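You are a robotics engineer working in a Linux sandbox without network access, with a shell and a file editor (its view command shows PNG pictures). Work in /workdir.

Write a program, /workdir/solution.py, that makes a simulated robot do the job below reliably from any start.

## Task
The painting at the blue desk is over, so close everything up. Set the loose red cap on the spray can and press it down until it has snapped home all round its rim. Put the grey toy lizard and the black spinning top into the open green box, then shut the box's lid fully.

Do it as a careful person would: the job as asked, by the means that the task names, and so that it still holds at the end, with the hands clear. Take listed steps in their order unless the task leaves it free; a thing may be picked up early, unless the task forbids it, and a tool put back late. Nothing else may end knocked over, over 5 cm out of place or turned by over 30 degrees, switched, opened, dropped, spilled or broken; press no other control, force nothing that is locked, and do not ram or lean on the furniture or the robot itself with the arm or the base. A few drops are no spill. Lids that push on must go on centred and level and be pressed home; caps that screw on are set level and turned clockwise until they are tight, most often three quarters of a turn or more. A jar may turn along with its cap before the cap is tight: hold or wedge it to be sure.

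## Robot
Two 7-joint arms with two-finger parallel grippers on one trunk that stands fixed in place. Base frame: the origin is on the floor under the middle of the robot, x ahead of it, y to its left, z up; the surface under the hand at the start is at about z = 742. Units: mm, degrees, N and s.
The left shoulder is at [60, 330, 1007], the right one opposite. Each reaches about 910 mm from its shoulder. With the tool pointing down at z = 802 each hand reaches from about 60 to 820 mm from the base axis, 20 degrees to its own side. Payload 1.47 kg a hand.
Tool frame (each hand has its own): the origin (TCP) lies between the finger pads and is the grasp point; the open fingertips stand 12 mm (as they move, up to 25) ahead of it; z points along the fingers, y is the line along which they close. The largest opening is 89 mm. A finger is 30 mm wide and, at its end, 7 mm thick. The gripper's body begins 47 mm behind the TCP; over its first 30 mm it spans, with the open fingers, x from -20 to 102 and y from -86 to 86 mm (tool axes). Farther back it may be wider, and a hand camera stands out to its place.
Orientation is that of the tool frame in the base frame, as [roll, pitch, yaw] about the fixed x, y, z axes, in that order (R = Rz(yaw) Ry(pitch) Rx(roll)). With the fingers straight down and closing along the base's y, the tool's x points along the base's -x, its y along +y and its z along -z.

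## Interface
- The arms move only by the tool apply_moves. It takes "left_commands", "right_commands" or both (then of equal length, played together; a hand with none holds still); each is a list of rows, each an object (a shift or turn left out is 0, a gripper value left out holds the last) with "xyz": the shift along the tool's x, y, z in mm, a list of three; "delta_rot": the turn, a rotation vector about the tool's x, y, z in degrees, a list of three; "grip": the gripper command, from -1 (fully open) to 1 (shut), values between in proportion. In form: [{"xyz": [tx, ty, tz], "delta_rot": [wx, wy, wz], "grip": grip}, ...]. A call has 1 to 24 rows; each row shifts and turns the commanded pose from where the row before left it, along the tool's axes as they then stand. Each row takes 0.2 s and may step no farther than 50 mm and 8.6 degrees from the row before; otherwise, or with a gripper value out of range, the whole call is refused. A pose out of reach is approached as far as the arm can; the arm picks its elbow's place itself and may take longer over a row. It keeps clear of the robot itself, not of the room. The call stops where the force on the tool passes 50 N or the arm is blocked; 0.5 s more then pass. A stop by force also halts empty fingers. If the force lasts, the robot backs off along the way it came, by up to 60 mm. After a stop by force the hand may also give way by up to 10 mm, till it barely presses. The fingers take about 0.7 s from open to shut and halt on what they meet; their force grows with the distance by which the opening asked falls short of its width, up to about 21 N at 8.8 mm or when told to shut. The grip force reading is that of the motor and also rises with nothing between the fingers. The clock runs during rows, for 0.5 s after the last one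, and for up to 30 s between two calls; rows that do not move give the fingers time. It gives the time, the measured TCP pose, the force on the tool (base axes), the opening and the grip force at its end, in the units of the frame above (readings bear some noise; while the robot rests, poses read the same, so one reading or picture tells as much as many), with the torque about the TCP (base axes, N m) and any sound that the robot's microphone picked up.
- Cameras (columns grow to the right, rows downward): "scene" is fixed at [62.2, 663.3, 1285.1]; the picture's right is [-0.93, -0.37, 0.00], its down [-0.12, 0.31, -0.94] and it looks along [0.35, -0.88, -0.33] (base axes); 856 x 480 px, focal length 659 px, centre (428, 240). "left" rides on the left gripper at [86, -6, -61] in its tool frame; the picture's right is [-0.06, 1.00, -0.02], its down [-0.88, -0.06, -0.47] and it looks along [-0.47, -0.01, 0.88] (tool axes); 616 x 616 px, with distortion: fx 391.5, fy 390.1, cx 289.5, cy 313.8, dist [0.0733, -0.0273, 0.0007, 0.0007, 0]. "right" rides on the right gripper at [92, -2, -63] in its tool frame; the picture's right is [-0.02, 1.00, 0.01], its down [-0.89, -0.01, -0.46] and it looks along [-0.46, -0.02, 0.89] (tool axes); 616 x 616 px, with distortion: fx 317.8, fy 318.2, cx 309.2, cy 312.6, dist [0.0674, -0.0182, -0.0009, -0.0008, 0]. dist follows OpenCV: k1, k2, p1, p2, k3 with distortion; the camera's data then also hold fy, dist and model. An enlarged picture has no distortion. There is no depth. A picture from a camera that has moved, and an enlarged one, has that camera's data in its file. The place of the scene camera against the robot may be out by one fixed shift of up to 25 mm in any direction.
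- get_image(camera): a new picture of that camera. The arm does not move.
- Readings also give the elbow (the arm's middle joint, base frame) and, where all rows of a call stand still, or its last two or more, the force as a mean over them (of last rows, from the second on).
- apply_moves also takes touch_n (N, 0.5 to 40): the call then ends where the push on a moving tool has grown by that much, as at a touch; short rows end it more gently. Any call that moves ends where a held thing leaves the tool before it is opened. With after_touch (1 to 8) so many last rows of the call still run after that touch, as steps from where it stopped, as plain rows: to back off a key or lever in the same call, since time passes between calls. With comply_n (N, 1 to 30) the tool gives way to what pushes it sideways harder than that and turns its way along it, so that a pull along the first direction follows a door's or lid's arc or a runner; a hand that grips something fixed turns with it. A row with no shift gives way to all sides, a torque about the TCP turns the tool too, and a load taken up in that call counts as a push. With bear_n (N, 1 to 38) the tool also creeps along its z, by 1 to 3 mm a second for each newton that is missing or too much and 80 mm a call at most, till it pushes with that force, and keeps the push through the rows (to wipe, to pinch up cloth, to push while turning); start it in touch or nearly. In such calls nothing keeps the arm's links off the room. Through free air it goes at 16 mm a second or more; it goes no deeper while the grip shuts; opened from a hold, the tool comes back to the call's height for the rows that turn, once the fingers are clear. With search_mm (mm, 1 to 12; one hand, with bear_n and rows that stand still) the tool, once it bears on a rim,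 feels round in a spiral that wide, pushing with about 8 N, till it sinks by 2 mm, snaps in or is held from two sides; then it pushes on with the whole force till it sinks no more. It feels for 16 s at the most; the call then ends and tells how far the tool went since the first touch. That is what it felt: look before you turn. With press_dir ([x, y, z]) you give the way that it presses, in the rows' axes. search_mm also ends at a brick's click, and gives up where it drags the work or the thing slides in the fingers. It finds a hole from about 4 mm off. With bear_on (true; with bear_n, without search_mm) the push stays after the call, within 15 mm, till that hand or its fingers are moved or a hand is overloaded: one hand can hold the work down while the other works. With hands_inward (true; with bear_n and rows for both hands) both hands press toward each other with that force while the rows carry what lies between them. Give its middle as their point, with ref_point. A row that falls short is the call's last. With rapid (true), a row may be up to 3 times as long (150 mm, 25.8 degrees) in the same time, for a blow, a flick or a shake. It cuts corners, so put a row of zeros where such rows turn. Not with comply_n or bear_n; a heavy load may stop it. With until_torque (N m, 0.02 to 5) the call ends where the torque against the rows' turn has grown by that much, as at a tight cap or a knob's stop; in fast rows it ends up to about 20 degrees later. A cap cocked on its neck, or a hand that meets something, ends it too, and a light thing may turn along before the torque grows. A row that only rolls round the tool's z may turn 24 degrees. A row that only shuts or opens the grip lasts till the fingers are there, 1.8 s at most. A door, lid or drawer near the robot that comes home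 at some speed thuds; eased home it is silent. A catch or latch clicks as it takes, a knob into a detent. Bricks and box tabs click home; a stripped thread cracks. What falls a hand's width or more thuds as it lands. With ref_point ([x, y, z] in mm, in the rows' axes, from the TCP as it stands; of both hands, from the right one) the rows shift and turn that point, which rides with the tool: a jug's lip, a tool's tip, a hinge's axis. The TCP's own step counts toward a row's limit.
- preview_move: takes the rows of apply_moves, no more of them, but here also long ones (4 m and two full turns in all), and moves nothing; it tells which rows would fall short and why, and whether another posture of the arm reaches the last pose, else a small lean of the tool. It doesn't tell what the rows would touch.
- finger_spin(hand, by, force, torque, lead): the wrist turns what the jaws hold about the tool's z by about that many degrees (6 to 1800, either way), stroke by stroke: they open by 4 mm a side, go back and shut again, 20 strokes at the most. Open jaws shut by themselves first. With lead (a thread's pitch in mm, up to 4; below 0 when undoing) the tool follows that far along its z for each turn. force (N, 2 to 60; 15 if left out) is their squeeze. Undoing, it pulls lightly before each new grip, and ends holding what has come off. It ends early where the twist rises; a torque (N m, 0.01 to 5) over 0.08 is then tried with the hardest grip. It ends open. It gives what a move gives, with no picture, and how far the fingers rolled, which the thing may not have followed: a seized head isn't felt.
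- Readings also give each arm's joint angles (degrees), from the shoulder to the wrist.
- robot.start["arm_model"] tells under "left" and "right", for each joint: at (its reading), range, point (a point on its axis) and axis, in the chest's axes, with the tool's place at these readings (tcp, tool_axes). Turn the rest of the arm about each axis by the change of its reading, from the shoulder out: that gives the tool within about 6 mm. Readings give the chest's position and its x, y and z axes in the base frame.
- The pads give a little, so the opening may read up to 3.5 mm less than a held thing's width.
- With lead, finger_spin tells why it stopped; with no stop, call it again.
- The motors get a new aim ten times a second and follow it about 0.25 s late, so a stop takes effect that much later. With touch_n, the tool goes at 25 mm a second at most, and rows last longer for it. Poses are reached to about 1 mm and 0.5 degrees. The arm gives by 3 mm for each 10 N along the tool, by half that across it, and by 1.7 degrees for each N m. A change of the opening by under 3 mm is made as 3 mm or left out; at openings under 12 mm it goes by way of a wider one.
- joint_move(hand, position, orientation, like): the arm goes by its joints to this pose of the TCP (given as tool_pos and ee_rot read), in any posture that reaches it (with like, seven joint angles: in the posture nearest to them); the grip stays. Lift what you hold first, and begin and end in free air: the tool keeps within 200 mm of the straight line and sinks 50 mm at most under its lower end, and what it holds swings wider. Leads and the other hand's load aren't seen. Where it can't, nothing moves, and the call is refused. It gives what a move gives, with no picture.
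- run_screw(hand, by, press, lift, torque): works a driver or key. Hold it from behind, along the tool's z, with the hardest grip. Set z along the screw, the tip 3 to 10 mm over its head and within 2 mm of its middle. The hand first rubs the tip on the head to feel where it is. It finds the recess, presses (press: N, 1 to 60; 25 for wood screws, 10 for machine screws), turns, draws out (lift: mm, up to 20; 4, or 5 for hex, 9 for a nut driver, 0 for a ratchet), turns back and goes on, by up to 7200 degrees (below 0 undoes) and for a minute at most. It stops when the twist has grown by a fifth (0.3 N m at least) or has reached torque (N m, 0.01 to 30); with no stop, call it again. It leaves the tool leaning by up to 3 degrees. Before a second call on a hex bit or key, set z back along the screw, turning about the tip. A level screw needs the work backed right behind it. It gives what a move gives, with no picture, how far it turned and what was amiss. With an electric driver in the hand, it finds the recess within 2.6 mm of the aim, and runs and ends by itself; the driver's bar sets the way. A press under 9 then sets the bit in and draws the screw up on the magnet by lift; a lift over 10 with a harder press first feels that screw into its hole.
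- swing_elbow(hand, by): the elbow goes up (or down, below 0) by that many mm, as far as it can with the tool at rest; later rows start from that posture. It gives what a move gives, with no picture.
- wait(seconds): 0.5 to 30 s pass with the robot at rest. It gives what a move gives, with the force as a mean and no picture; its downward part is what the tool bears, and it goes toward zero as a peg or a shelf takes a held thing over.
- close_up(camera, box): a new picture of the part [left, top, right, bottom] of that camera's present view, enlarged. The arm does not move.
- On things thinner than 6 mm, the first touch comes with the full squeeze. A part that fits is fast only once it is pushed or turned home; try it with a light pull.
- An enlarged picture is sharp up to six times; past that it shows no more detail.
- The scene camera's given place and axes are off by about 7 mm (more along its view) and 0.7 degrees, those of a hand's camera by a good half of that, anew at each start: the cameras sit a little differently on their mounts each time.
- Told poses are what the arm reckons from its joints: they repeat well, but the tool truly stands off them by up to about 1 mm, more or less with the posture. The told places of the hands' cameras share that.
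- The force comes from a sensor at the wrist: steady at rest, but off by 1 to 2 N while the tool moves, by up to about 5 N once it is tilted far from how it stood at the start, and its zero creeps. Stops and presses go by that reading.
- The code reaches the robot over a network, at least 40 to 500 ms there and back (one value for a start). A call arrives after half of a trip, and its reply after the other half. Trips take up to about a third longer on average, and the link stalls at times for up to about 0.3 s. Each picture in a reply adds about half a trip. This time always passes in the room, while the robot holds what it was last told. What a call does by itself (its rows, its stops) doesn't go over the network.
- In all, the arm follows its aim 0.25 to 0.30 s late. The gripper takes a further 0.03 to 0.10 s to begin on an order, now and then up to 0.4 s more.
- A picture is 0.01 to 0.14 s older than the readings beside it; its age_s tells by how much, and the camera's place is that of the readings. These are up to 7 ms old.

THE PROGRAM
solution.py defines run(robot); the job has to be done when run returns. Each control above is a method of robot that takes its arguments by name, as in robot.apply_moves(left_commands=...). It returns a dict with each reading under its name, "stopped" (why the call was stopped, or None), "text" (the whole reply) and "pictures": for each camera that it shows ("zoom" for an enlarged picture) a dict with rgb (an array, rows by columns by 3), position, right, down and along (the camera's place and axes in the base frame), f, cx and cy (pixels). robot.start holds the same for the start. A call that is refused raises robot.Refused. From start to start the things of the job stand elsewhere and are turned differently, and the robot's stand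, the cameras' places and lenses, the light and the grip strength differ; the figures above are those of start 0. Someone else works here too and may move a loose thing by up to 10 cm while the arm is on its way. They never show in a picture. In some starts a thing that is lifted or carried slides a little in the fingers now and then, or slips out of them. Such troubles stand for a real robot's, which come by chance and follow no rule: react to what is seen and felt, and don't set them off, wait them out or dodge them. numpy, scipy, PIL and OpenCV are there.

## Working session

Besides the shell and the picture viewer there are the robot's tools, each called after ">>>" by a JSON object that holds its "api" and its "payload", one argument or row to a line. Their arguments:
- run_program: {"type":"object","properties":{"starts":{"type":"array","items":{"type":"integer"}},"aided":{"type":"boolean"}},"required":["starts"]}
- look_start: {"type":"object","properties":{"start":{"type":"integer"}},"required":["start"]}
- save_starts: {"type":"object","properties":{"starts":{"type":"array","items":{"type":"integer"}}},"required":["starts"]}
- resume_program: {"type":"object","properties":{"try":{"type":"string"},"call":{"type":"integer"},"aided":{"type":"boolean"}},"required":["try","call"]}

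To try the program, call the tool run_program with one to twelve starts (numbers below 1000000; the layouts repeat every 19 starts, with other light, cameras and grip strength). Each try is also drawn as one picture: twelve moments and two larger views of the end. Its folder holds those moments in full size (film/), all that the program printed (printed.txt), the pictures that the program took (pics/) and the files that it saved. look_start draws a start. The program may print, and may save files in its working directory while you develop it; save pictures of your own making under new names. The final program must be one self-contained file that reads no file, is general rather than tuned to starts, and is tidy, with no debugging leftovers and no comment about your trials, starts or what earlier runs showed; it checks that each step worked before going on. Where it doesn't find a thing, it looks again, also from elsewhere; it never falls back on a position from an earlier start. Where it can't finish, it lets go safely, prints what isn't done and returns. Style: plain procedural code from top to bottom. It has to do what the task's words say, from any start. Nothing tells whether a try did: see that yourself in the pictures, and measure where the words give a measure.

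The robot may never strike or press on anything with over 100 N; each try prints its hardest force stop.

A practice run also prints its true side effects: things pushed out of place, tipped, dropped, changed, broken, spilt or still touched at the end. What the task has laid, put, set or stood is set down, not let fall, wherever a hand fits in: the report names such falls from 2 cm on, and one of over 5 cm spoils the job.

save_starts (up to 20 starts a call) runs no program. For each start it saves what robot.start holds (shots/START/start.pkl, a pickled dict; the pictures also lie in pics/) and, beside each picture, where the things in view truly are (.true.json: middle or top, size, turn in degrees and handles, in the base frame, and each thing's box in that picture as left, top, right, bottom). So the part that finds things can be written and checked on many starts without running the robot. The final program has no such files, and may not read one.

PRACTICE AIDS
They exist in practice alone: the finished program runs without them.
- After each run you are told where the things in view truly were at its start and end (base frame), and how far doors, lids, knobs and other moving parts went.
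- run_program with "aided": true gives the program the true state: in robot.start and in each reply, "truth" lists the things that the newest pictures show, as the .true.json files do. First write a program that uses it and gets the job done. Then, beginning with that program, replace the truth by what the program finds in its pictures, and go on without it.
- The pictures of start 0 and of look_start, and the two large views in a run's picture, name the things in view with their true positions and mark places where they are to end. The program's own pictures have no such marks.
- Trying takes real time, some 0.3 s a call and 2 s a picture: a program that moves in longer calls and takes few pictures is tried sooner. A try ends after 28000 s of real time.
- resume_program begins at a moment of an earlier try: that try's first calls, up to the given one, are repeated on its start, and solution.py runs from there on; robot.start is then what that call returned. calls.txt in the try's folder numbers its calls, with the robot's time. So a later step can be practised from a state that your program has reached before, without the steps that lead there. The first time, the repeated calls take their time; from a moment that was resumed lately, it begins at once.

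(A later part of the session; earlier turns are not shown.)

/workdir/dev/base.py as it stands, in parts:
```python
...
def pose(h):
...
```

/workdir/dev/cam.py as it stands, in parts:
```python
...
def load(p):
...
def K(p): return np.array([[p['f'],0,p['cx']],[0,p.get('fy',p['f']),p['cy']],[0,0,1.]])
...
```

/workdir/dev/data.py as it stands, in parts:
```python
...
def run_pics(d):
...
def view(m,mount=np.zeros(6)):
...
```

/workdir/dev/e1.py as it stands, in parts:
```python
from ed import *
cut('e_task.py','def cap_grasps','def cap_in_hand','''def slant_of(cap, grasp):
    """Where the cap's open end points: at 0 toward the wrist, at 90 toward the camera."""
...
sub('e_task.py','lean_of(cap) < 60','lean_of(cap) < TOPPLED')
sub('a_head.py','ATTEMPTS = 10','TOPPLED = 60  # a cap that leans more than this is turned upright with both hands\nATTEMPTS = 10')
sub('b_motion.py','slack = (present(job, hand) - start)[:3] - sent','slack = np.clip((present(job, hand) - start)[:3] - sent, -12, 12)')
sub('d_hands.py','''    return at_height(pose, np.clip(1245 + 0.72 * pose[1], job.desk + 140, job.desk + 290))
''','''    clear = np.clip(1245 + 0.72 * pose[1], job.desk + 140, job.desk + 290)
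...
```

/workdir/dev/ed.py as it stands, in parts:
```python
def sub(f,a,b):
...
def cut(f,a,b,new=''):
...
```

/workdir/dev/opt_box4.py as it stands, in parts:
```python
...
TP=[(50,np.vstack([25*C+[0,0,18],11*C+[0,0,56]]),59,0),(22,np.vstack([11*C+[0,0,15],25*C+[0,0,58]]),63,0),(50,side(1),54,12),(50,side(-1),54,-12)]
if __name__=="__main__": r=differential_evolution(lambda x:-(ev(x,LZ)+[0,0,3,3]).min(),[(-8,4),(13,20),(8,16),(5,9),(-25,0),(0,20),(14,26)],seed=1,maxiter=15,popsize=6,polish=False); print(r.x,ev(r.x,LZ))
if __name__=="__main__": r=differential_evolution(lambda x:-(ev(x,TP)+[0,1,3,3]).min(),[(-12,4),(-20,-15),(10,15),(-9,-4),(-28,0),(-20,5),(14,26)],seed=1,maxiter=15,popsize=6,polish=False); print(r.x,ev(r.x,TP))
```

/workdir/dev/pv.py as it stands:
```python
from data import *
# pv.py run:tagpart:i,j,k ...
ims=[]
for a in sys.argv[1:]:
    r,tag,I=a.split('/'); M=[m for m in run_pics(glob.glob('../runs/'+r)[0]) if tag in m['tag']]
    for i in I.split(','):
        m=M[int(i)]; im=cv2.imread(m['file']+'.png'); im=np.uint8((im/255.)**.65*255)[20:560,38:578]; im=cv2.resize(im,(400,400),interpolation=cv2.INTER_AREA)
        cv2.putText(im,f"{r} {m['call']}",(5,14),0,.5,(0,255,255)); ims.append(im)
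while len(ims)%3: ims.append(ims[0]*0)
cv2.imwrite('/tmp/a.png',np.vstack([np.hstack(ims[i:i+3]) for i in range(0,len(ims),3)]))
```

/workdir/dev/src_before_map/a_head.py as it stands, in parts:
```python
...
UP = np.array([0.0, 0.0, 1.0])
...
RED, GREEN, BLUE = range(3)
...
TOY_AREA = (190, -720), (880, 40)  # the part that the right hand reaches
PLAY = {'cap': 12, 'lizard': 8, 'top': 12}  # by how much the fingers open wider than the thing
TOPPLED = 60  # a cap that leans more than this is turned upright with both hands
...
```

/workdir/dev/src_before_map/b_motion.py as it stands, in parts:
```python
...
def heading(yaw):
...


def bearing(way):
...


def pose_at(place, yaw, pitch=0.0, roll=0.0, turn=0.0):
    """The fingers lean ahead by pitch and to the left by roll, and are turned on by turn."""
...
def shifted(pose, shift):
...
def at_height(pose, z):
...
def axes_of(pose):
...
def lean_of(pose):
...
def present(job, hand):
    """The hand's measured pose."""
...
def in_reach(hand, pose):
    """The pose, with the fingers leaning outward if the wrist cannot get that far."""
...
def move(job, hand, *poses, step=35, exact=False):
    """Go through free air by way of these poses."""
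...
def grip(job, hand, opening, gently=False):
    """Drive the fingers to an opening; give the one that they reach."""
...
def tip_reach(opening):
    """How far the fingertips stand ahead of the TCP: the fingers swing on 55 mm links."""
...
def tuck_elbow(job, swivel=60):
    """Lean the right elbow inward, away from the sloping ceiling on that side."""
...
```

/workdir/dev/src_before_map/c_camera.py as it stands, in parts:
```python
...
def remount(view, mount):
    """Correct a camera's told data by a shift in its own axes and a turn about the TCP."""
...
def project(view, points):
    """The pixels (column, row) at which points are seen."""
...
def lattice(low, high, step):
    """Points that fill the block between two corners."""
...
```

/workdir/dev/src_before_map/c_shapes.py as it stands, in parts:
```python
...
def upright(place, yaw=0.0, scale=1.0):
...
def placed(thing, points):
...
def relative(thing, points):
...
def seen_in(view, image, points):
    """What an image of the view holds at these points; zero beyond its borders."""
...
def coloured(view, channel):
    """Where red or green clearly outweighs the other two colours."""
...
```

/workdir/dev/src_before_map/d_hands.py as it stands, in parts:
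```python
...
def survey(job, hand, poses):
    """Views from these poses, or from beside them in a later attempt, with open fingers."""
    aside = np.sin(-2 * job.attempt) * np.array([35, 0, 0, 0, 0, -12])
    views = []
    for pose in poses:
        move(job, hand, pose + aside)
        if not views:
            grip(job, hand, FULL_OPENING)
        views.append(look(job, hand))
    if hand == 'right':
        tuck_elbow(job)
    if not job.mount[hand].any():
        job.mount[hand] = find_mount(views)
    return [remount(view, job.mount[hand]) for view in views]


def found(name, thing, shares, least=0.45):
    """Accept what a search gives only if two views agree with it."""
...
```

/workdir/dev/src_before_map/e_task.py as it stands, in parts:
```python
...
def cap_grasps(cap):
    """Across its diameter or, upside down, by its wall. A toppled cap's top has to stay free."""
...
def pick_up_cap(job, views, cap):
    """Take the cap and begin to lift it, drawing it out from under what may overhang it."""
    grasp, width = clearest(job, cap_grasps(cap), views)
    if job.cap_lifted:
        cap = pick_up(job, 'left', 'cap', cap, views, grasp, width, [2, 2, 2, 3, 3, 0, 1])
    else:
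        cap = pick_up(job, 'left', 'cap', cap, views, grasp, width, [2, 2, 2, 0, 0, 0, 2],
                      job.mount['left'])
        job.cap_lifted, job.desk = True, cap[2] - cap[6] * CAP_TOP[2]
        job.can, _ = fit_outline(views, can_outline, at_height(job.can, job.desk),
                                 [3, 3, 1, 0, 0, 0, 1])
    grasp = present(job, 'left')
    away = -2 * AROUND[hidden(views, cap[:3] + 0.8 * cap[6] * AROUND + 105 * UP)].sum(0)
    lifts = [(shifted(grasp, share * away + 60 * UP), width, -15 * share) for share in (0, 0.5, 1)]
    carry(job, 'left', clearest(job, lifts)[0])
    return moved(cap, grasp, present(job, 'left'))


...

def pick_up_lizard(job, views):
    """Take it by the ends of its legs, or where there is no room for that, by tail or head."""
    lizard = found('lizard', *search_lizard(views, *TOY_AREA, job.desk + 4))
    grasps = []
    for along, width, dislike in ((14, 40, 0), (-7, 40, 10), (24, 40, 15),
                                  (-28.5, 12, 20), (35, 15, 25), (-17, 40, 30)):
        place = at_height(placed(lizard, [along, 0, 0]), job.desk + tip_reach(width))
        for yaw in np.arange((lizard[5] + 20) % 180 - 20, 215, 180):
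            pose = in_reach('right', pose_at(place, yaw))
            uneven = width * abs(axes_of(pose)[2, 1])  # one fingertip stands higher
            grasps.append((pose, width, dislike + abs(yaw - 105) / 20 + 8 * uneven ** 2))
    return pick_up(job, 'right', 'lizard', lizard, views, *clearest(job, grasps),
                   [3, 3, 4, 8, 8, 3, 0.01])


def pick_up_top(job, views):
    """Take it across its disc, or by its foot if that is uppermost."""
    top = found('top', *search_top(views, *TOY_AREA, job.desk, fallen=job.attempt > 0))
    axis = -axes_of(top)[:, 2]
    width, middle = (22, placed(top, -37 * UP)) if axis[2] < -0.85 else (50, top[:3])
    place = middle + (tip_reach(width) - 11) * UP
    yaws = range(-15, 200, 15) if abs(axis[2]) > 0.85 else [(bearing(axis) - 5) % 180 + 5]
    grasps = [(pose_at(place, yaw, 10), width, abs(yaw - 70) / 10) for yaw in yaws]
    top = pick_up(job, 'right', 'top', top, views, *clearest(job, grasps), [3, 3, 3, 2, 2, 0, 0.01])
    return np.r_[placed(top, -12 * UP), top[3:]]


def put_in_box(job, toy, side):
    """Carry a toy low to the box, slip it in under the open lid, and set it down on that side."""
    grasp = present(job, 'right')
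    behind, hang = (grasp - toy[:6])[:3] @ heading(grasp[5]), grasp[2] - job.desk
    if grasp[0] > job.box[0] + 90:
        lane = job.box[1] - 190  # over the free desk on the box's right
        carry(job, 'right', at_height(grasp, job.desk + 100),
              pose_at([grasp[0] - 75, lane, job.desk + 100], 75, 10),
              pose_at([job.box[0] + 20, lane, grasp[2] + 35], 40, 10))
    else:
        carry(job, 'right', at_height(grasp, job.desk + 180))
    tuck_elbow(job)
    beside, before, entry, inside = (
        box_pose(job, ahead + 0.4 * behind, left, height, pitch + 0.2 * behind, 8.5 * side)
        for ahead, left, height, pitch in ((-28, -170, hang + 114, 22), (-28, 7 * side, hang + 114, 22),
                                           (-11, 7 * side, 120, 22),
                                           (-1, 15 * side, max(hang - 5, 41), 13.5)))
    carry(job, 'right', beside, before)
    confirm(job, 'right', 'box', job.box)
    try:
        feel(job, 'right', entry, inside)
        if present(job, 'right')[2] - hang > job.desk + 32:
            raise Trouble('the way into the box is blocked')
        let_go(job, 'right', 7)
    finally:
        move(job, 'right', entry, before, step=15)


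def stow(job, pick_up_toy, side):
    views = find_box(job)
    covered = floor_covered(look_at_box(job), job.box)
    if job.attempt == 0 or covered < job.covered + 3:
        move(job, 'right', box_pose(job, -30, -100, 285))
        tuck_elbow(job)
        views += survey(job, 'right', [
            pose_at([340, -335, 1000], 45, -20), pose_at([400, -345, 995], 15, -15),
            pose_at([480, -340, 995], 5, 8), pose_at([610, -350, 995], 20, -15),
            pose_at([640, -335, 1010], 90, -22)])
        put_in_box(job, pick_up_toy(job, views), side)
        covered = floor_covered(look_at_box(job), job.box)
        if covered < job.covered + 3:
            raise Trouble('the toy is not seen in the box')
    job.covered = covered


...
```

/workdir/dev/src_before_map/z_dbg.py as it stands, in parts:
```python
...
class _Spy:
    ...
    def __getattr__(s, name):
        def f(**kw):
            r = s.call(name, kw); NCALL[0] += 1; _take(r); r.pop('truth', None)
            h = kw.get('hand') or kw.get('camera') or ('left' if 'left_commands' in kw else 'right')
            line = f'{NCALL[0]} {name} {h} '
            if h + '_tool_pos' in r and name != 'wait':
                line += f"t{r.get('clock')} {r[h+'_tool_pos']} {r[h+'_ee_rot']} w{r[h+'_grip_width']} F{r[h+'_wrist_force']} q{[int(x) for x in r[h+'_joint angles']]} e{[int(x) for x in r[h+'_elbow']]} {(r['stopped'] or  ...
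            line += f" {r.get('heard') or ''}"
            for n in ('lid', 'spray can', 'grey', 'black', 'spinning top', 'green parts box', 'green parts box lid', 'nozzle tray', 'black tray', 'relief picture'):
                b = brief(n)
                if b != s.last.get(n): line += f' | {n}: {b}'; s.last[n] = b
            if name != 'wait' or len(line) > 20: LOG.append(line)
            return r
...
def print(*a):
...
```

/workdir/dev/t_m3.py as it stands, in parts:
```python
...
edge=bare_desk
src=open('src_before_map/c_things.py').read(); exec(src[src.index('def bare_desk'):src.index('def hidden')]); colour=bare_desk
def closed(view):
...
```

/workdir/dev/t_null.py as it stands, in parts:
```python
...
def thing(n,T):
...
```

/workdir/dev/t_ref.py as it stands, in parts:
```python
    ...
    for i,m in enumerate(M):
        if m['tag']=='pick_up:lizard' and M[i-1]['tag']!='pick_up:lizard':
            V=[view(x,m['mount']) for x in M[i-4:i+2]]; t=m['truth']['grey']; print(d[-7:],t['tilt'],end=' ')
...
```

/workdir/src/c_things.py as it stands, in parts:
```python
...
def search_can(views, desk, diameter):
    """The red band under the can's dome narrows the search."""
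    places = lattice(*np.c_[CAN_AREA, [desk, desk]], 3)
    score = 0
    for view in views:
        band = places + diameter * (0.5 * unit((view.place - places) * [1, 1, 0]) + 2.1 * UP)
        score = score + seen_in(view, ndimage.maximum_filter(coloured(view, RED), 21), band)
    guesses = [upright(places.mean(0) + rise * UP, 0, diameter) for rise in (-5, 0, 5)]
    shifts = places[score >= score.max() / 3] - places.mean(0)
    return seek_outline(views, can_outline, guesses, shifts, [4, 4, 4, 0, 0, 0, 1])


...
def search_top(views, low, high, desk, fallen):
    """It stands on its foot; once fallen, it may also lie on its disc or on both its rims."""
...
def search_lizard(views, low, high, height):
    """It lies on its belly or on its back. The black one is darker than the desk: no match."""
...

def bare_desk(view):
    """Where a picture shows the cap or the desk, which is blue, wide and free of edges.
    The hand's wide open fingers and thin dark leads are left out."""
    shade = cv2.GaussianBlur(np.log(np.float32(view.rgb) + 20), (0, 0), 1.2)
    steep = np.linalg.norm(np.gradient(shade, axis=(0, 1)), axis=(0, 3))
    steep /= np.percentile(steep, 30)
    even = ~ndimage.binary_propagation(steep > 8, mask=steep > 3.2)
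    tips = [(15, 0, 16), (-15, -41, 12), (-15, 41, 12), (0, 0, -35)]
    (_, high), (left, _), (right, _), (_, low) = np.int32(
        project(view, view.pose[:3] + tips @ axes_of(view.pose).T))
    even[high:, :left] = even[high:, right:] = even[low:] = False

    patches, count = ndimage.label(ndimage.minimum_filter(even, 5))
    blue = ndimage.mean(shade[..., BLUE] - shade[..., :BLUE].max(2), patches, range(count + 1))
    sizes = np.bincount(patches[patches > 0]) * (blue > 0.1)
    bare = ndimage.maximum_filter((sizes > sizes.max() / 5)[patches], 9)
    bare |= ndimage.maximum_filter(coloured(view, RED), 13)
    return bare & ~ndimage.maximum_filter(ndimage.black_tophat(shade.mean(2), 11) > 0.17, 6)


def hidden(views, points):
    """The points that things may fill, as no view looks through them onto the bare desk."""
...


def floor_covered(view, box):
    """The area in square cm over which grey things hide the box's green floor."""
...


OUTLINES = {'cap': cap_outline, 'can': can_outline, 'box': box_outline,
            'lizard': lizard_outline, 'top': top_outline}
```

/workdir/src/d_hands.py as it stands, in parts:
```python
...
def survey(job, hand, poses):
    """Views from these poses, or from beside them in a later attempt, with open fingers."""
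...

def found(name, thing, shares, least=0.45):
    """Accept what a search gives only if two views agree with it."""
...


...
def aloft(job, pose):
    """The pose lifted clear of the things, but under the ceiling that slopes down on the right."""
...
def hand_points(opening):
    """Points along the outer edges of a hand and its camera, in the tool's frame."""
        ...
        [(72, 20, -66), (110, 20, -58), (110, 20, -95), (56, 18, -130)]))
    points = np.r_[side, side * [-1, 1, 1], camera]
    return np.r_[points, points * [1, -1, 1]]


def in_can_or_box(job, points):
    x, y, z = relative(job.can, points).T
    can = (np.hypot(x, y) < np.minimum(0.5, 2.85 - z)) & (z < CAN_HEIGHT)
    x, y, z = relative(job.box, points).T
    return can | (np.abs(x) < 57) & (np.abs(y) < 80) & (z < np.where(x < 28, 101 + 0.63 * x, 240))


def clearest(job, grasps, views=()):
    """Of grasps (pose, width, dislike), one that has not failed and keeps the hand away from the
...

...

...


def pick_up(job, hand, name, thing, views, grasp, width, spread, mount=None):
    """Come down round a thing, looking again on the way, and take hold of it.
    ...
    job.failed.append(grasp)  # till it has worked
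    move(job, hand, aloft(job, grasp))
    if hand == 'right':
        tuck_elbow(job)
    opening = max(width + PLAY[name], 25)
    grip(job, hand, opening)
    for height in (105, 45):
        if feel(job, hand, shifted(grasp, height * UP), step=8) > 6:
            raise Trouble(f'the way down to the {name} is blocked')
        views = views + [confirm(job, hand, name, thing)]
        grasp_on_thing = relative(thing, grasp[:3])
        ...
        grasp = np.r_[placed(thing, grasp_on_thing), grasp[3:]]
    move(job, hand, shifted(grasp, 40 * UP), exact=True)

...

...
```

```bash
cd /workdir/dev && export OMP_NUM_THREADS=1 && grep "found lizard" ../runs/025_start33/out.txt | head -5; grep "found lizard" ../runs/025_start38/out.txt | head -8; python pv.py 025_start33/stow/14,15,16,17,18,19 ; python - <<'EOF'
import json,glob,numpy as np
for s in range(19):
    T={}
    for f in glob.glob(f'/workdir/shots/{s}/pics/*.true.json'):
        j=json.load(open(f)); j=j if isinstance(j,list) else j.get('things',j)
        for t in j:
            if t['name']=='toy lizard' and 'toy lizard' in T and T['toy lizard']['centre'][0]>t['centre'][0]: continue
            T[t['name']]=t
    b=T['green parts box']; print(s,np.int32(b['centre'][:2]),int(b['yaw']),*[f"{n[:5]} {np.int32(np.subtract(T[n]['centre'],b['centre'])[:2])}" for n in ('toy lizard','spinning top','black tray','relief picture') if n in T])
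EOF
```

```text
  found lizard [ 786.  -314.   753.1   -0.     0.   114.     1. ] [  0  68  37 -11  82  81  87  80]
  found lizard [ 787.  -313.   753.1   -0.     0.   114.     1. ] [  0   7 -19   0  75  81  89  83]
  found lizard [ 782.  -388.   753.1   -0.     0.   114.     1. ] [  0   5  22   6 -12  -9  52  81]
  found lizard [ 750.  -212.   753.1  -73.2 -164.4  246.     1. ] [58 59 33 32 56 55 -1 -8]
  found lizard [ 751.  -213.   753.1  -84.5 -158.9  242.     1. ] [17 58  7 22 56 57  3 -9]
  found lizard [ 674.  -419.   746.7   -0.     0.   108.     1. ] [ 0 83 69 64 80 88 91 82]
  found lizard [ 675.  -472.   746.7   -0.     0.   108.     1. ] [  0   8   0   0 -12   2  85  89]
  found lizard [ 675.  -471.   746.7   -0.     0.   108.     1. ] [ 0 57 68  7 34 53 91 85]
  found lizard [ 662.  -476.   746.7   -0.     0.   108.     1. ] [ 0  3 47 -8 -7 -3 79 81]
  found lizard [ 673.  -478.   746.7   -0.     0.   100.     1. ] [  0 -12   0   0   1  -6  56  77]
  found lizard [ 673.  -478.   746.7   -0.     0.   100.     1. ] [  0 -12   6 -11 -16 -18  67  76]
  found lizard [ 683.  -480.   746.7    0.     0.    90.     1. ] [  0 -11  13   2  -9  -1  70  79]
  found lizard [ 682.  -480.   746.7    0.     0.    90.     1. ] [ 0 -5  0  0 -2  1 87 86]
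0 [ 393 -129] -93 toy l [ 283 -292] spinn [ 274 -130]
1 [ 430 -200] -82 toy l [ 281 -322] spinn [ 274 -177]
2 [ 367 -122] -98 toy l [ 286 -295] spinn [ 287 -150]
3 [ 380 -105] -94 toy l [ 310 -267] spinn [ 273 -108]
4 [ 376 -168] -102 toy l [ 257 -331] spinn [ 265 -172]
5 [ 376 -124] -104 toy l [ 264 -330] spinn [ 253 -195]
6 [ 345 -101] -94 toy l [ 274 -314] spinn [ 254 -179]
7 [ 372 -120] -86 toy l [ 301 -269] spinn [ 298 -126]
8 [ 374 -120] -98 toy l [ 302 -271] spinn [ 251 -135]
9 [ 362 -114] -90 toy l [ 311 -272] spinn [ 303 -146]
10 [362 -88] -80 toy l [ 307 -269] spinn [ 269 -143]
11 [ 365 -140] -81 toy l [ 270 -317] spinn [ 286 -179]
12 [435 -90] -84 toy l [ 292 -303] spinn [ 265 -153] black [ 159 -403]
13 [ 373 -121] -89 toy l [ 282 -295] spinn [ 248 -146]
14 [467 -55] -78 toy l [ 323 -258] spinn [ 292 -121]
15 [ 353 -110] -87 toy l [ 266 -329] spinn [ 280 -194]
16 [ 425 -107] -87 toy l [ 305 -271] spinn [ 313 -133]
17 [ 347 -100] -93 toy l [ 295 -293] spinn [ 294 -141]
18 [ 376 -165] -96 toy l [ 280 -304] spinn [ 282 -159]
```

View /tmp/a.png

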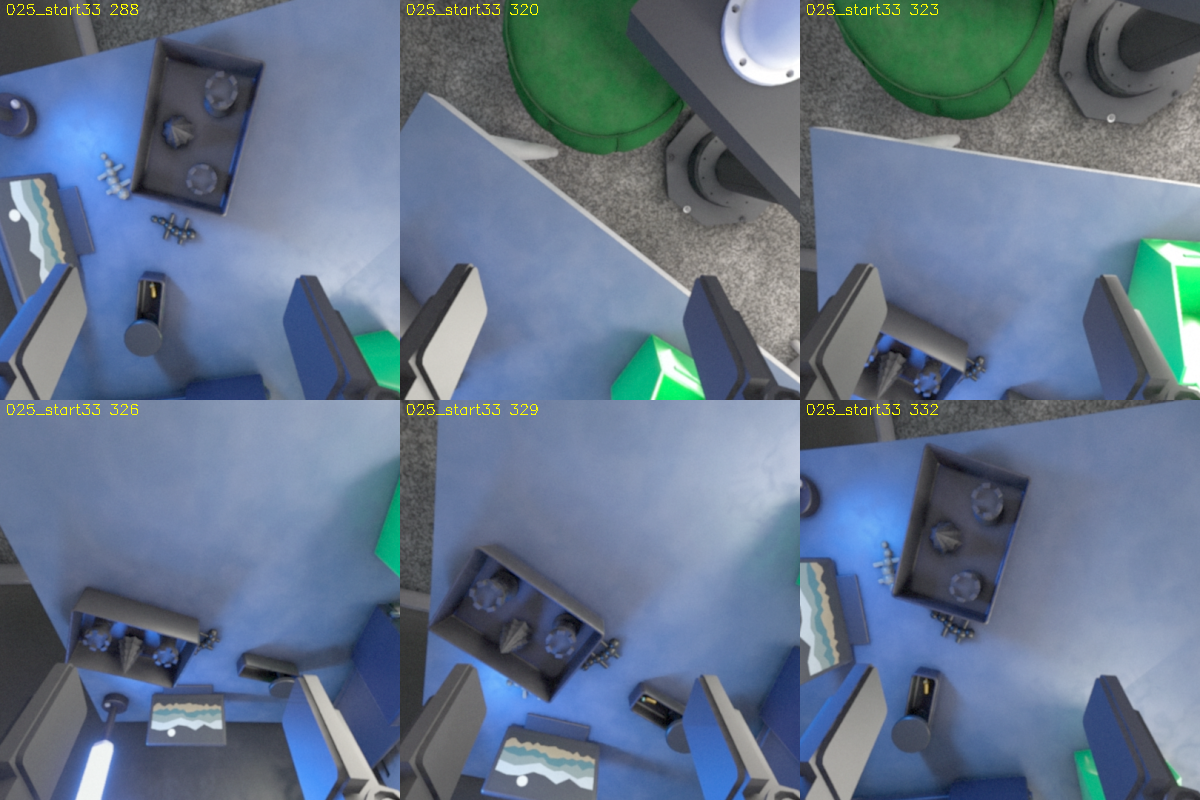

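```bash
cd /workdir/dev && export OMP_NUM_THREADS=1 && python - <<'EOF'
from ed import *
cut('c_things.py','def bare_desk','def hidden','''def past_fingers(view):
    """The part of a picture that the hand's wide open fingers leave free."""
    tips = [(15, 0, 16), (-15, -41, 12), (-15, 41, 12), (0, 0, -35)]
    (_, high), (left, _), (right, _), (_, low) = np.int32(
        project(view, view.pose[:3] + tips @ axes_of(view.pose).T))
    free = np.ones(view.rgb.shape[:2], bool)
    free[high:, :left] = free[high:, right:] = free[low:] = False
    return free


def blue_desk(view):
    """Where a picture shows the desk or the cap, by their colours. Thin dark leads are left out."""
    red, green, blue = cv2.split(np.log(cv2.GaussianBlur(np.float32(view.rgb), (0, 0), 1.5) + 15))
    grey, desk = np.percentile(blue - red, [35, 85])
    bare = (blue - red > 0.65 * grey + 0.35 * desk) & (green - red < 0.45)
    bare &= green > np.median(green[bare]) - 0.7
    bare |= ndimage.maximum_filter(coloured(view, RED), 13)
    patches = ndimage.label(ndimage.binary_opening(bare & past_fingers(view), np.ones((5, 5))))[0]
    bare = (patches > 0) & (np.bincount(patches.ravel())[patches] > np.sum(patches > 0) / 6)
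    light = np.log(cv2.GaussianBlur(np.float32(view.rgb.mean(2)), (0, 0), 0.8) + 10)
    return bare & ~ndimage.maximum_filter(ndimage.black_tophat(light, 11) > 0.24, 6)


def even_desk(view):
    """Where a picture shows the desk, as a wide area without edges: a lamp tints the things there."""
    shade = cv2.GaussianBlur(np.log(np.float32(view.rgb) + 20), (0, 0), 1.2)
    steep = np.linalg.norm(np.gradient(shade, axis=(0, 1)), axis=(0, 3))
    steep /= np.percentile(steep, 30)
    even = ~ndimage.binary_propagation(steep > 8, mask=steep > 3.2) & past_fingers(view)
    patches, count = ndimage.label(ndimage.minimum_filter(even, 5))
    red, green, blue = (ndimage.mean(part, patches, range(count + 1)) for part in cv2.split(shade))
    sizes = np.bincount(patches[patches > 0]) * (blue > np.maximum(red, green) + 0.1)
    sizes *= green > np.median(shade[..., GREEN]) - 0.2
    return ndimage.maximum_filter((sizes > sizes.max() / 8)[patches], 9)


def silhouette(view, name, thing):
    outline = project(view, placed(thing, OUTLINES[name](relative(thing, view.place))[:, 0]))
    shape = cv2.fillConvexPoly(np.zeros(view.rgb.shape[:2]), cv2.convexHull(np.int32(outline)), 1)
    return ndimage.maximum_filter(shape, 11) > 0


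''')
cut('d_hands.py','    for view in views:\n        view.bare','def found','''    return [remount(view, job.mount[hand]) for view in views]


''')
sub('e_task.py','''    grasp, width = clearest(job, cap_grasps(cap), views)
''','''    for view in views:
        view.bare = blue_desk(view)
    grasp, width = clearest(job, cap_grasps(cap), views)
''')
EOF
sed -i 's/bare_desk/blue_desk/' t_hid.py room.py
cat > t_shove.py <<'EOF'
import glob,re,numpy as np
for d in sorted(glob.glob('../runs/01[4-9]*')+glob.glob('../runs/02[0-57-9]*')+glob.glob('../runs/0[3-9]*')):
    last={}; o=[]
    try: L=open(d+'/log.txt').read().split('\n')
    except: continue
    for l in L:
        for n,p in re.findall(r'\| (grey|lid|spinning top|spray can|green parts box): (-?\d+ -?\d+ -?\d+)',l):
            p=np.int32(p.split())
            if n in last and abs(p[2]-last[n][2])<3 and 15<np.linalg.norm(p-last[n])<110: o.append(f'{n[:5]}{(p-last[n])[:2]}')
            last[n]=p
    if o: print(d[8:],*o[:5])
EOF
python t_shove.py
```

```text
014_start14 grey[  3 -64]
014_start16 grey[ -9 -29]
014_start2 lid[-76  51]
015_start4 grey[ 7 29]
017_start12 lid[   1 -104] grey[-30 -53] spinn[-76 -37]
017_start13 spinn[-75 -44]
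017_start7 lid[-19 -53] spinn[-76 -66]
017_start8 lid[-59  64] grey[47 82] grey[-82 -11] spinn[-75 -57]
017_start9 lid[-49 -98]
018_start15 grey[  0 -64] grey[  0 -28] grey[-20   1]
018_start17 grey[ 11 -55] grey[-19   0]
018_start9 grey[15  3] grey[37  9]
019_start19 lid[-51 -26] grey[ 15 -26] grey[ 4 79]
019_start20 lid[-44  41]
020_start20 green[15  6]
021_start22 lid[-36   3]
022_start31 lid[ 25 -23] lid[ -5 -45]
023_start24 lid[33 76]
023_start29 lid[ 26 -36]
024_start32 lid[ -8 -22]
025_start33 grey[ -8 -75]
025_start36 grey[-80  -1]
025_start38 grey[  1 -53]
```

```bash
cd /workdir/dev && export OMP_NUM_THREADS=1 && python - <<'EOF'
from ed import *
cut('e_task.py','def pick_up_lizard','def pick_up_top','''def find_room(views, name, toy, shares):
    """Accept a toy that a search gives, and mark where the views show it or the bare desk."""
    for view, share in zip(views, shares):
        view.bare = even_desk(view) | silhouette(view, name, toy) & (share > 0.85 * shares.max())
    return found(name, toy, shares)


def lizard_grasps(lizard):
    """By its flanks, just over its legs; on its back, by the legs' ends; or else end to end."""
    across, height = (22, 3.4) if lean_of(lizard) < 90 else (40, 0)
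    spans = [(along, across, height, 0, abs(along)) for along in (0, -12, 12, -24, 24)]
    spans += [(aside, 69, 0, 90, 30 + abs(aside)) for aside in (0, -7, 7)]
    grasps = []
    for shift, width, height, turn, dislike in spans:
        place = lizard[:3] + shift * heading(lizard[5] + turn)
        place[2] = job_desk + height + tip_reach(width)
        for yaw in np.arange((lizard[5] + turn + 25) % 180 - 25, 215, 180):
            pose = in_reach('right', pose_at(place, yaw))
            uneven = width * abs(axes_of(pose)[2, 1])  # one fingertip stands higher
            grasps.append((pose, width, dislike + abs(yaw - 90) / 20 + 8 * uneven ** 2))
    return grasps


def pick_up_lizard(job, views):
    lizard = find_room(views, 'lizard', *search_lizard(views, *TOY_AREA, job.desk + 4))
    grasp, width = clearest(job, lizard_grasps(lizard, job.desk), views)
    return pick_up(job, 'right', 'lizard', lizard, views, grasp, width, [3, 3, 4, 8, 8, 3, 0.01])


'''.replace('def lizard_grasps(lizard)','def lizard_grasps(lizard, desk)').replace('job_desk','desk'))
sub('a_head.py',"'lizard': 8","'lizard': 10")
sub('d_hands.py','''    move(job, hand, aloft(job, grasp))
    if hand == 'right':
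        tuck_elbow(job)
    opening = max(width + PLAY[name], 25)
    grip(job, hand, opening)
''','''    opening = max(width + PLAY[name], 25)
    grip(job, hand, opening)
    move(job, hand, aloft(job, grasp))
    if hand == 'right':
        tuck_elbow(job)
''')
sub('d_hands.py',"move(job, hand, shifted(grasp, 40 * UP), exact=True)","move(job, hand, at_height(grasp, present(job, hand)[2] + 1), exact=True)")
EOF
cat > t_toymap.py <<'EOF'
from data import *
def toysets(pats):
    seen=set()
    for p in pats:
      for r in sorted(glob.glob('../runs/'+p))[::-1]:
        M=run_pics(r)
        for i,m in enumerate(M[:-1]):
            if m['tag']=='stow' and M[i+1]['tag']=='pick_up:lizard':
                t=M[i]['truth'].get('grey')
                if not t: continue
                key=(r.split('start')[1],round(t['centre'][0]/8),round(t['centre'][1]/8))
                if key in seen: continue
                seen.add(key); k=i
                while M[k]['tag']=='stow': k-=1
                yield r[8:],[view(x,M[i]['mount']) for x in M[k-3:k]+M[k+1:i+1]],{**M[-1]['truth'],**M[i]['truth']},M[i]
def rect(t): return placed(upright(t['centre'],t['yaw']),np.array([(a,b,0) for a,b in((1,1),(1,-1),(-1,-1),(-1,1))])*np.array(t['size'])/2)
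if __name__=='__main__':
  ims=[]
  for d,V,T,m in toysets(sys.argv[1:]):
    job=SimpleNamespace(can=m['can'],box=m['box'],desk=m['desk'],failed=[]); c=np.array(T['grey']['centre'])
    L,sh=search_lizard(V,c[:2]-20,c[:2]+20,job.desk+4)
    try: find_room(V,'lizard',L,sh)
    except Trouble: pass
    corner=np.r_[c[:2]-150,job.desk]; P=lattice([0,0,0],[300,300,150],5); H=hidden(V,corner+P).reshape(61,61,-1)
    top=(H*np.arange(1,32)).max(2); im=cv2.applyColorMap(np.uint8(top*8),cv2.COLORMAP_VIRIDIS); im[top==0]=255; im=cv2.resize(im,None,fx=5,fy=5,interpolation=0)
    px=lambda p:(int(p[1]-corner[1]+2),int(p[0]-corner[0]+2))
    for n in ('grey','black','black tray','nozzle tray','relief picture','spinning top'):
        if n in T and 'yaw' in T[n]: cv2.polylines(im,[np.int32([px(p) for p in rect(T[n])])],True,(0,0,255) if n=='grey' else (255,0,255))
    pose,w=clearest(job,lizard_grasps(L,job.desk),V)
    for p in pose[:3]+hand_points(w+12)@axes_of(pose).T: cv2.circle(im,px(p),1,(0,0,200) if p[2]<job.desk+55 else (130,130,130),-1)
    cv2.putText(im,d,(5,12),0,.45,(0,0,255)); ims.append(im)
    if len(ims)==16: break
  while len(ims)%4: ims.append(ims[0]*0)
  cv2.imwrite('/tmp/a.png',np.vstack([np.hstack(ims[i:i+4]) for i in range(0,len(ims),4)]))
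EOF
python t_toymap.py '025*38' '025*33' '025*31' '018*' '019*'
```

```text
(no output)
```

View /tmp/a.png

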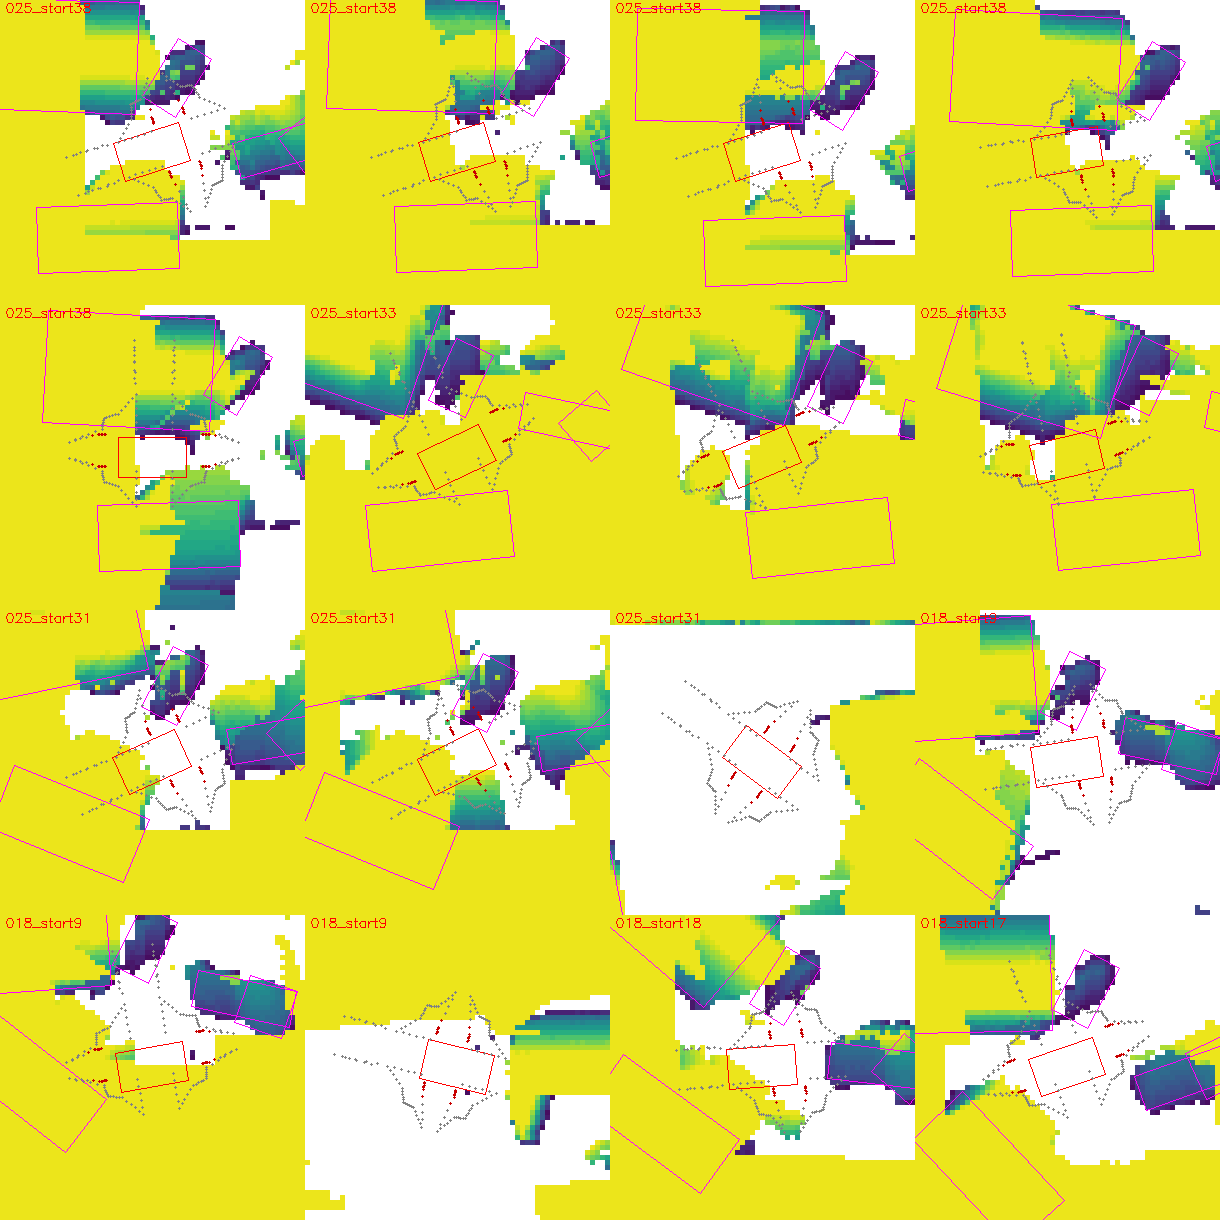

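```bash
cd /workdir/dev && export OMP_NUM_THREADS=1 && sed -i 's/\.reshape(61,61,-1)$/.reshape(61,61,-1).cumprod(2)/' t_toymap.py && python t_toymap.py '025*38' '025*33' '025*31' '018*' '019*'
```

```text
(no output)
```

View /tmp/a.png

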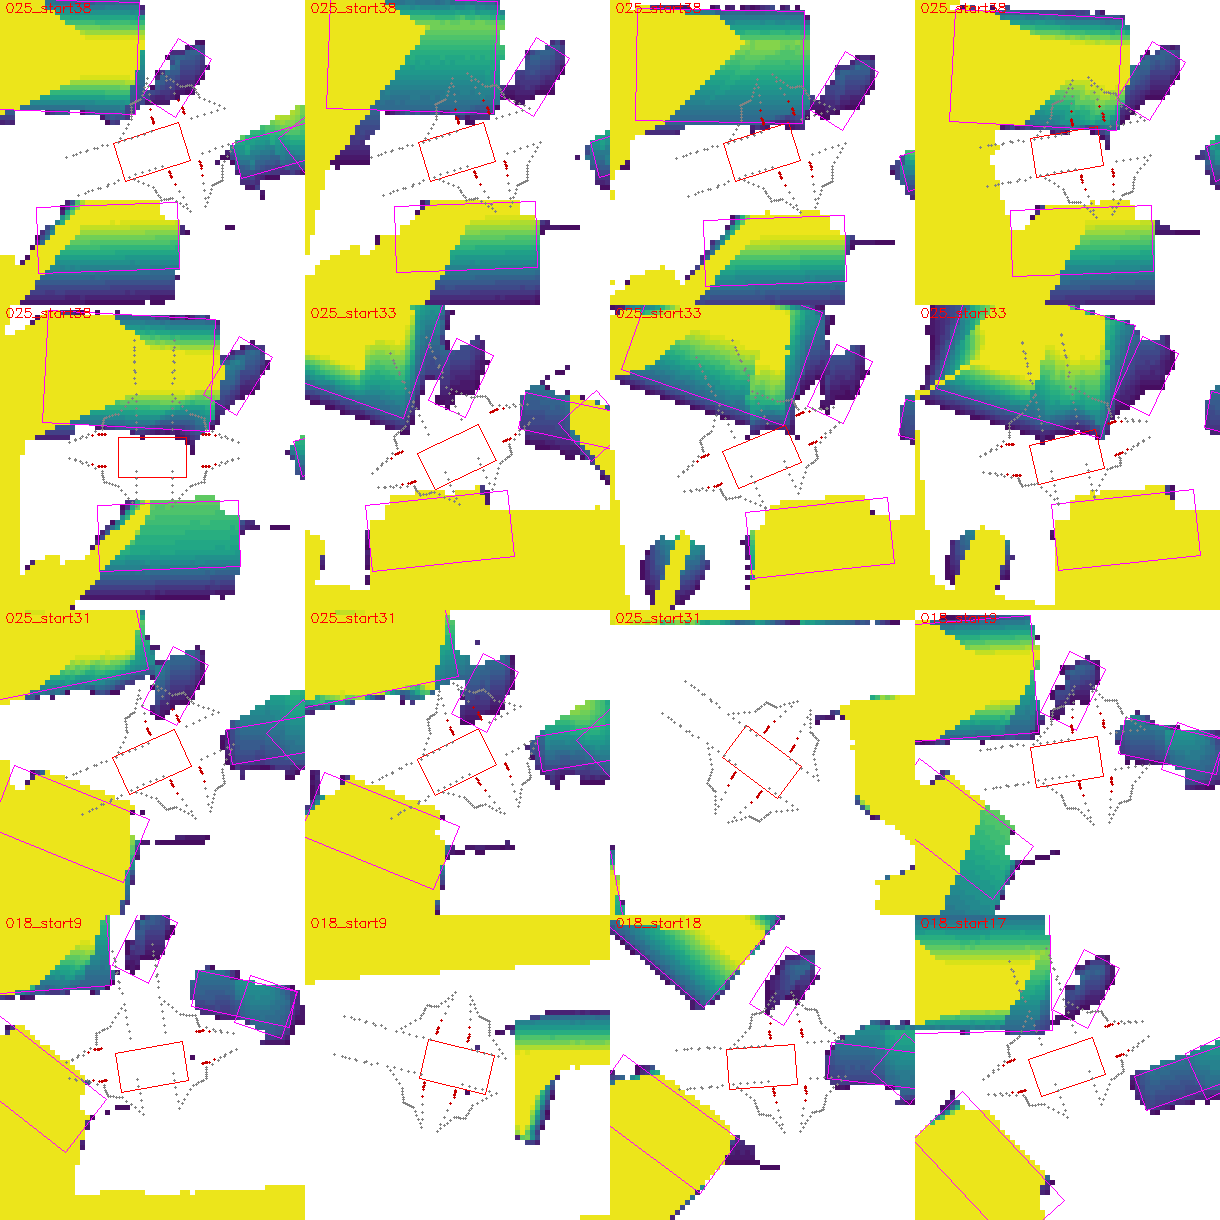

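```bash
cd /workdir/dev && export OMP_NUM_THREADS=1 && python - <<'EOF'
from ed import *
cut('d_hands.py','def clearest','def pick_up','''def space_round(job, thing):
    """A block of points, 5 mm apart, that stands on the desk."""
    steps = lattice([-200, -200, 0], [200, 200, 300], 5).reshape(81, 81, -1, 3)
    return steps + np.r_[thing[:2], job.desk]


def nearness(filled, margin):
    """By how much each point of a space is nearer than margin to what is filled, or under that."""
    block = np.flip(np.cumsum(np.flip(filled), 2)) > 0
    block[0, 0, 0] = True  # distances need something to count from
    room = 5 * (ndimage.distance_transform_edt(~block) - ndimage.distance_transform_edt(block))
    return np.maximum(margin - room, 0)


def clearest(job, grasps, space, *dangers):
    """Of grasps (pose, width, dislike), one that has not failed and that keeps the hand away
    from the can, the box and the other dangers in that space."""
    dangers += (8 * nearness(in_can_or_box(job, space), 12),)

    def cost(grasp):
        pose, width, dislike = grasp
        cells = (pose[:3] + hand_points(width + 12) @ axes_of(pose).T - space[0, 0, 0]).T / 5
        near = sum(np.linalg.norm(ndimage.map_coordinates(danger, cells, order=1))
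                   for danger in dangers)
        failed = sum(np.exp(-np.sum(((pose - other) / [8, 8, 8, 12, 12, 25]) ** 2))
                     for other in job.failed)
        return dislike + near + 100 * failed

    return min(grasps, key=cost)[:2]


''')
sub('d_hands.py','''    x, y, z = relative(job.can, points).T
''','''    x, y, z = np.moveaxis(relative(job.can, points), -1, 0)
''')
sub('d_hands.py','''    x, y, z = relative(job.box, points).T
''','''    x, y, z = np.moveaxis(relative(job.box, points), -1, 0)
''')
sub('d_hands.py',"points = np.r_[side, side * [-1, 1, 1], camera]","points = np.r_[side, side * [-1, 1, 1], camera, [(0, half + 8, tip)]]")
cut('c_things.py','def hidden','def floor_covered','''def hidden(views, bare, points):
    """The points that things may fill, as no view looks through them onto a bare part of it."""
    return np.all([seen_in(view, part, points) == 0 for view, part in zip(views, bare)], 0)


''')
sub('e_task.py','''    for view in views:
        view.bare = blue_desk(view)
    grasp, width = clearest(job, cap_grasps(cap), views)
''','''    space, bare = space_round(job, cap), [blue_desk(view) for view in views]
    beside_or_beyond = (space[..., 0] > cap[0] - 60) & (space[..., 2] < job.desk + 150)
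    danger = 1.4 * nearness(hidden(views, bare, space) & beside_or_beyond, 20)
    grasp, width = clearest(job, cap_grasps(cap), space, danger)
''')
sub('e_task.py',"hidden(views, cap[:3]","hidden(views, bare, cap[:3]")
sub('e_task.py',"clearest(job, lifts)","clearest(job, lifts, space)")
cut('e_task.py','def find_room','def lizard_grasps','''def roomiest(job, name, toy, views, shares, grasps):
    """The grasp of a toy that keeps clear of the low things which the views show round it."""
    bare = [even_desk(view) | silhouette(view, name, toy) & (share > 0.85 * shares.max())
            for view, share in zip(views, shares)]
    space = space_round(job, toy)
    heights = 5 * hidden(views, bare, space[:, :, :11]).cumprod(2).sum(2)
    heights = ndimage.maximum_filter(heights, 7) * (heights > 0)
    filled = space[..., 2] - job.desk + 1 < heights[..., None]
    return clearest(job, grasps, space, 5 * nearness(filled, 8))


''')
cut('e_task.py','def pick_up_lizard','def put_in_box','''def pick_up_lizard(job, views):
    lizard, shares = search_lizard(views, *TOY_AREA, job.desk + 4)
    grasps = lizard_grasps(found('lizard', lizard, shares), job.desk)
    grasp, width = roomiest(job, 'lizard', lizard, views, shares, grasps)
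    return pick_up(job, 'right', 'lizard', lizard, views, grasp, width, [3, 3, 4, 8, 8, 3, 0.01])


def top_grasps(top):
    """Across its disc, or by its foot if that is uppermost."""
    axis = -axes_of(top)[:, 2]
    width, middle = (22, placed(top, -37 * UP)) if axis[2] < -0.85 else (50, top[:3])
    place = middle + (tip_reach(width) - 11) * UP
    yaws = range(-15, 200, 15) if abs(axis[2]) > 0.85 else [(bearing(axis) - 5) % 180 + 5]
    return [(pose_at(place, yaw, 10), width, abs(yaw - 70) / 10) for yaw in yaws]


def pick_up_top(job, views):
    top, shares = search_top(views, *TOY_AREA, job.desk, fallen=job.attempt > 0)
    grasps = top_grasps(found('top', top, shares))
    grasp, width = roomiest(job, 'top', top, views, shares, grasps)
    top = pick_up(job, 'right', 'top', top, views, grasp, width, [3, 3, 3, 2, 2, 0, 0.01])
    return np.r_[placed(top, -12 * UP), top[3:]]


''')
sub('e_task.py','''        views += survey(job, 'right', [
            pose_at([340, -335, 1000], 45, -20), pose_at([400, -345, 995], 15, -15),
            pose_at([480, -340, 995], 5, 8), pose_at([610, -350, 995], 20, -15),
            pose_at([640, -335, 1010], 90, -22)])
''','''        far = job.box[0] + 265
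        views += survey(job, 'right', [
            pose_at([340, -335, 1000], 45, -20), pose_at([400, -345, 995], 15, -15),
            pose_at([far - 160, -340, 995], 5, 8), pose_at([far - 30, -350, 995], 20, -15),
            pose_at([far, -335, 1010], 85, -22), pose_at([far, -360, 980], 125, -18)])
''')
sub('../dev/t_toymap.py','''    try: find_room(V,'lizard',L,sh)
    except Trouble: pass
    corner=np.r_[c[:2]-150,job.desk]; P=lattice([0,0,0],[300,300,150],5); H=hidden(V,corner+P).reshape(61,61,-1).cumprod(2)
''','''    _n=nearness; K=[]
    def nearness(f,m): K.append(f); return _n(f,m)
    pose,w=roomiest(job,'lizard',L,V,sh,lizard_grasps(L,job.desk)); nearness=_n
    corner=np.r_[L[:2]-150,job.desk]; H=K[0][10:71,10:71,:31]
''')
sub('../dev/t_toymap.py','''    pose,w=clearest(job,lizard_grasps(L,job.desk),V)
''','')
sub('../dev/t_toymap.py','from data import *',"exec(open('data.py').read())")
sub('../dev/t_toymap.py','top*8',"top*23")
EOF
python t_toymap.py '025*38' '025*33' '025*31' '018*' '019*'
```

```text
(no output)
```

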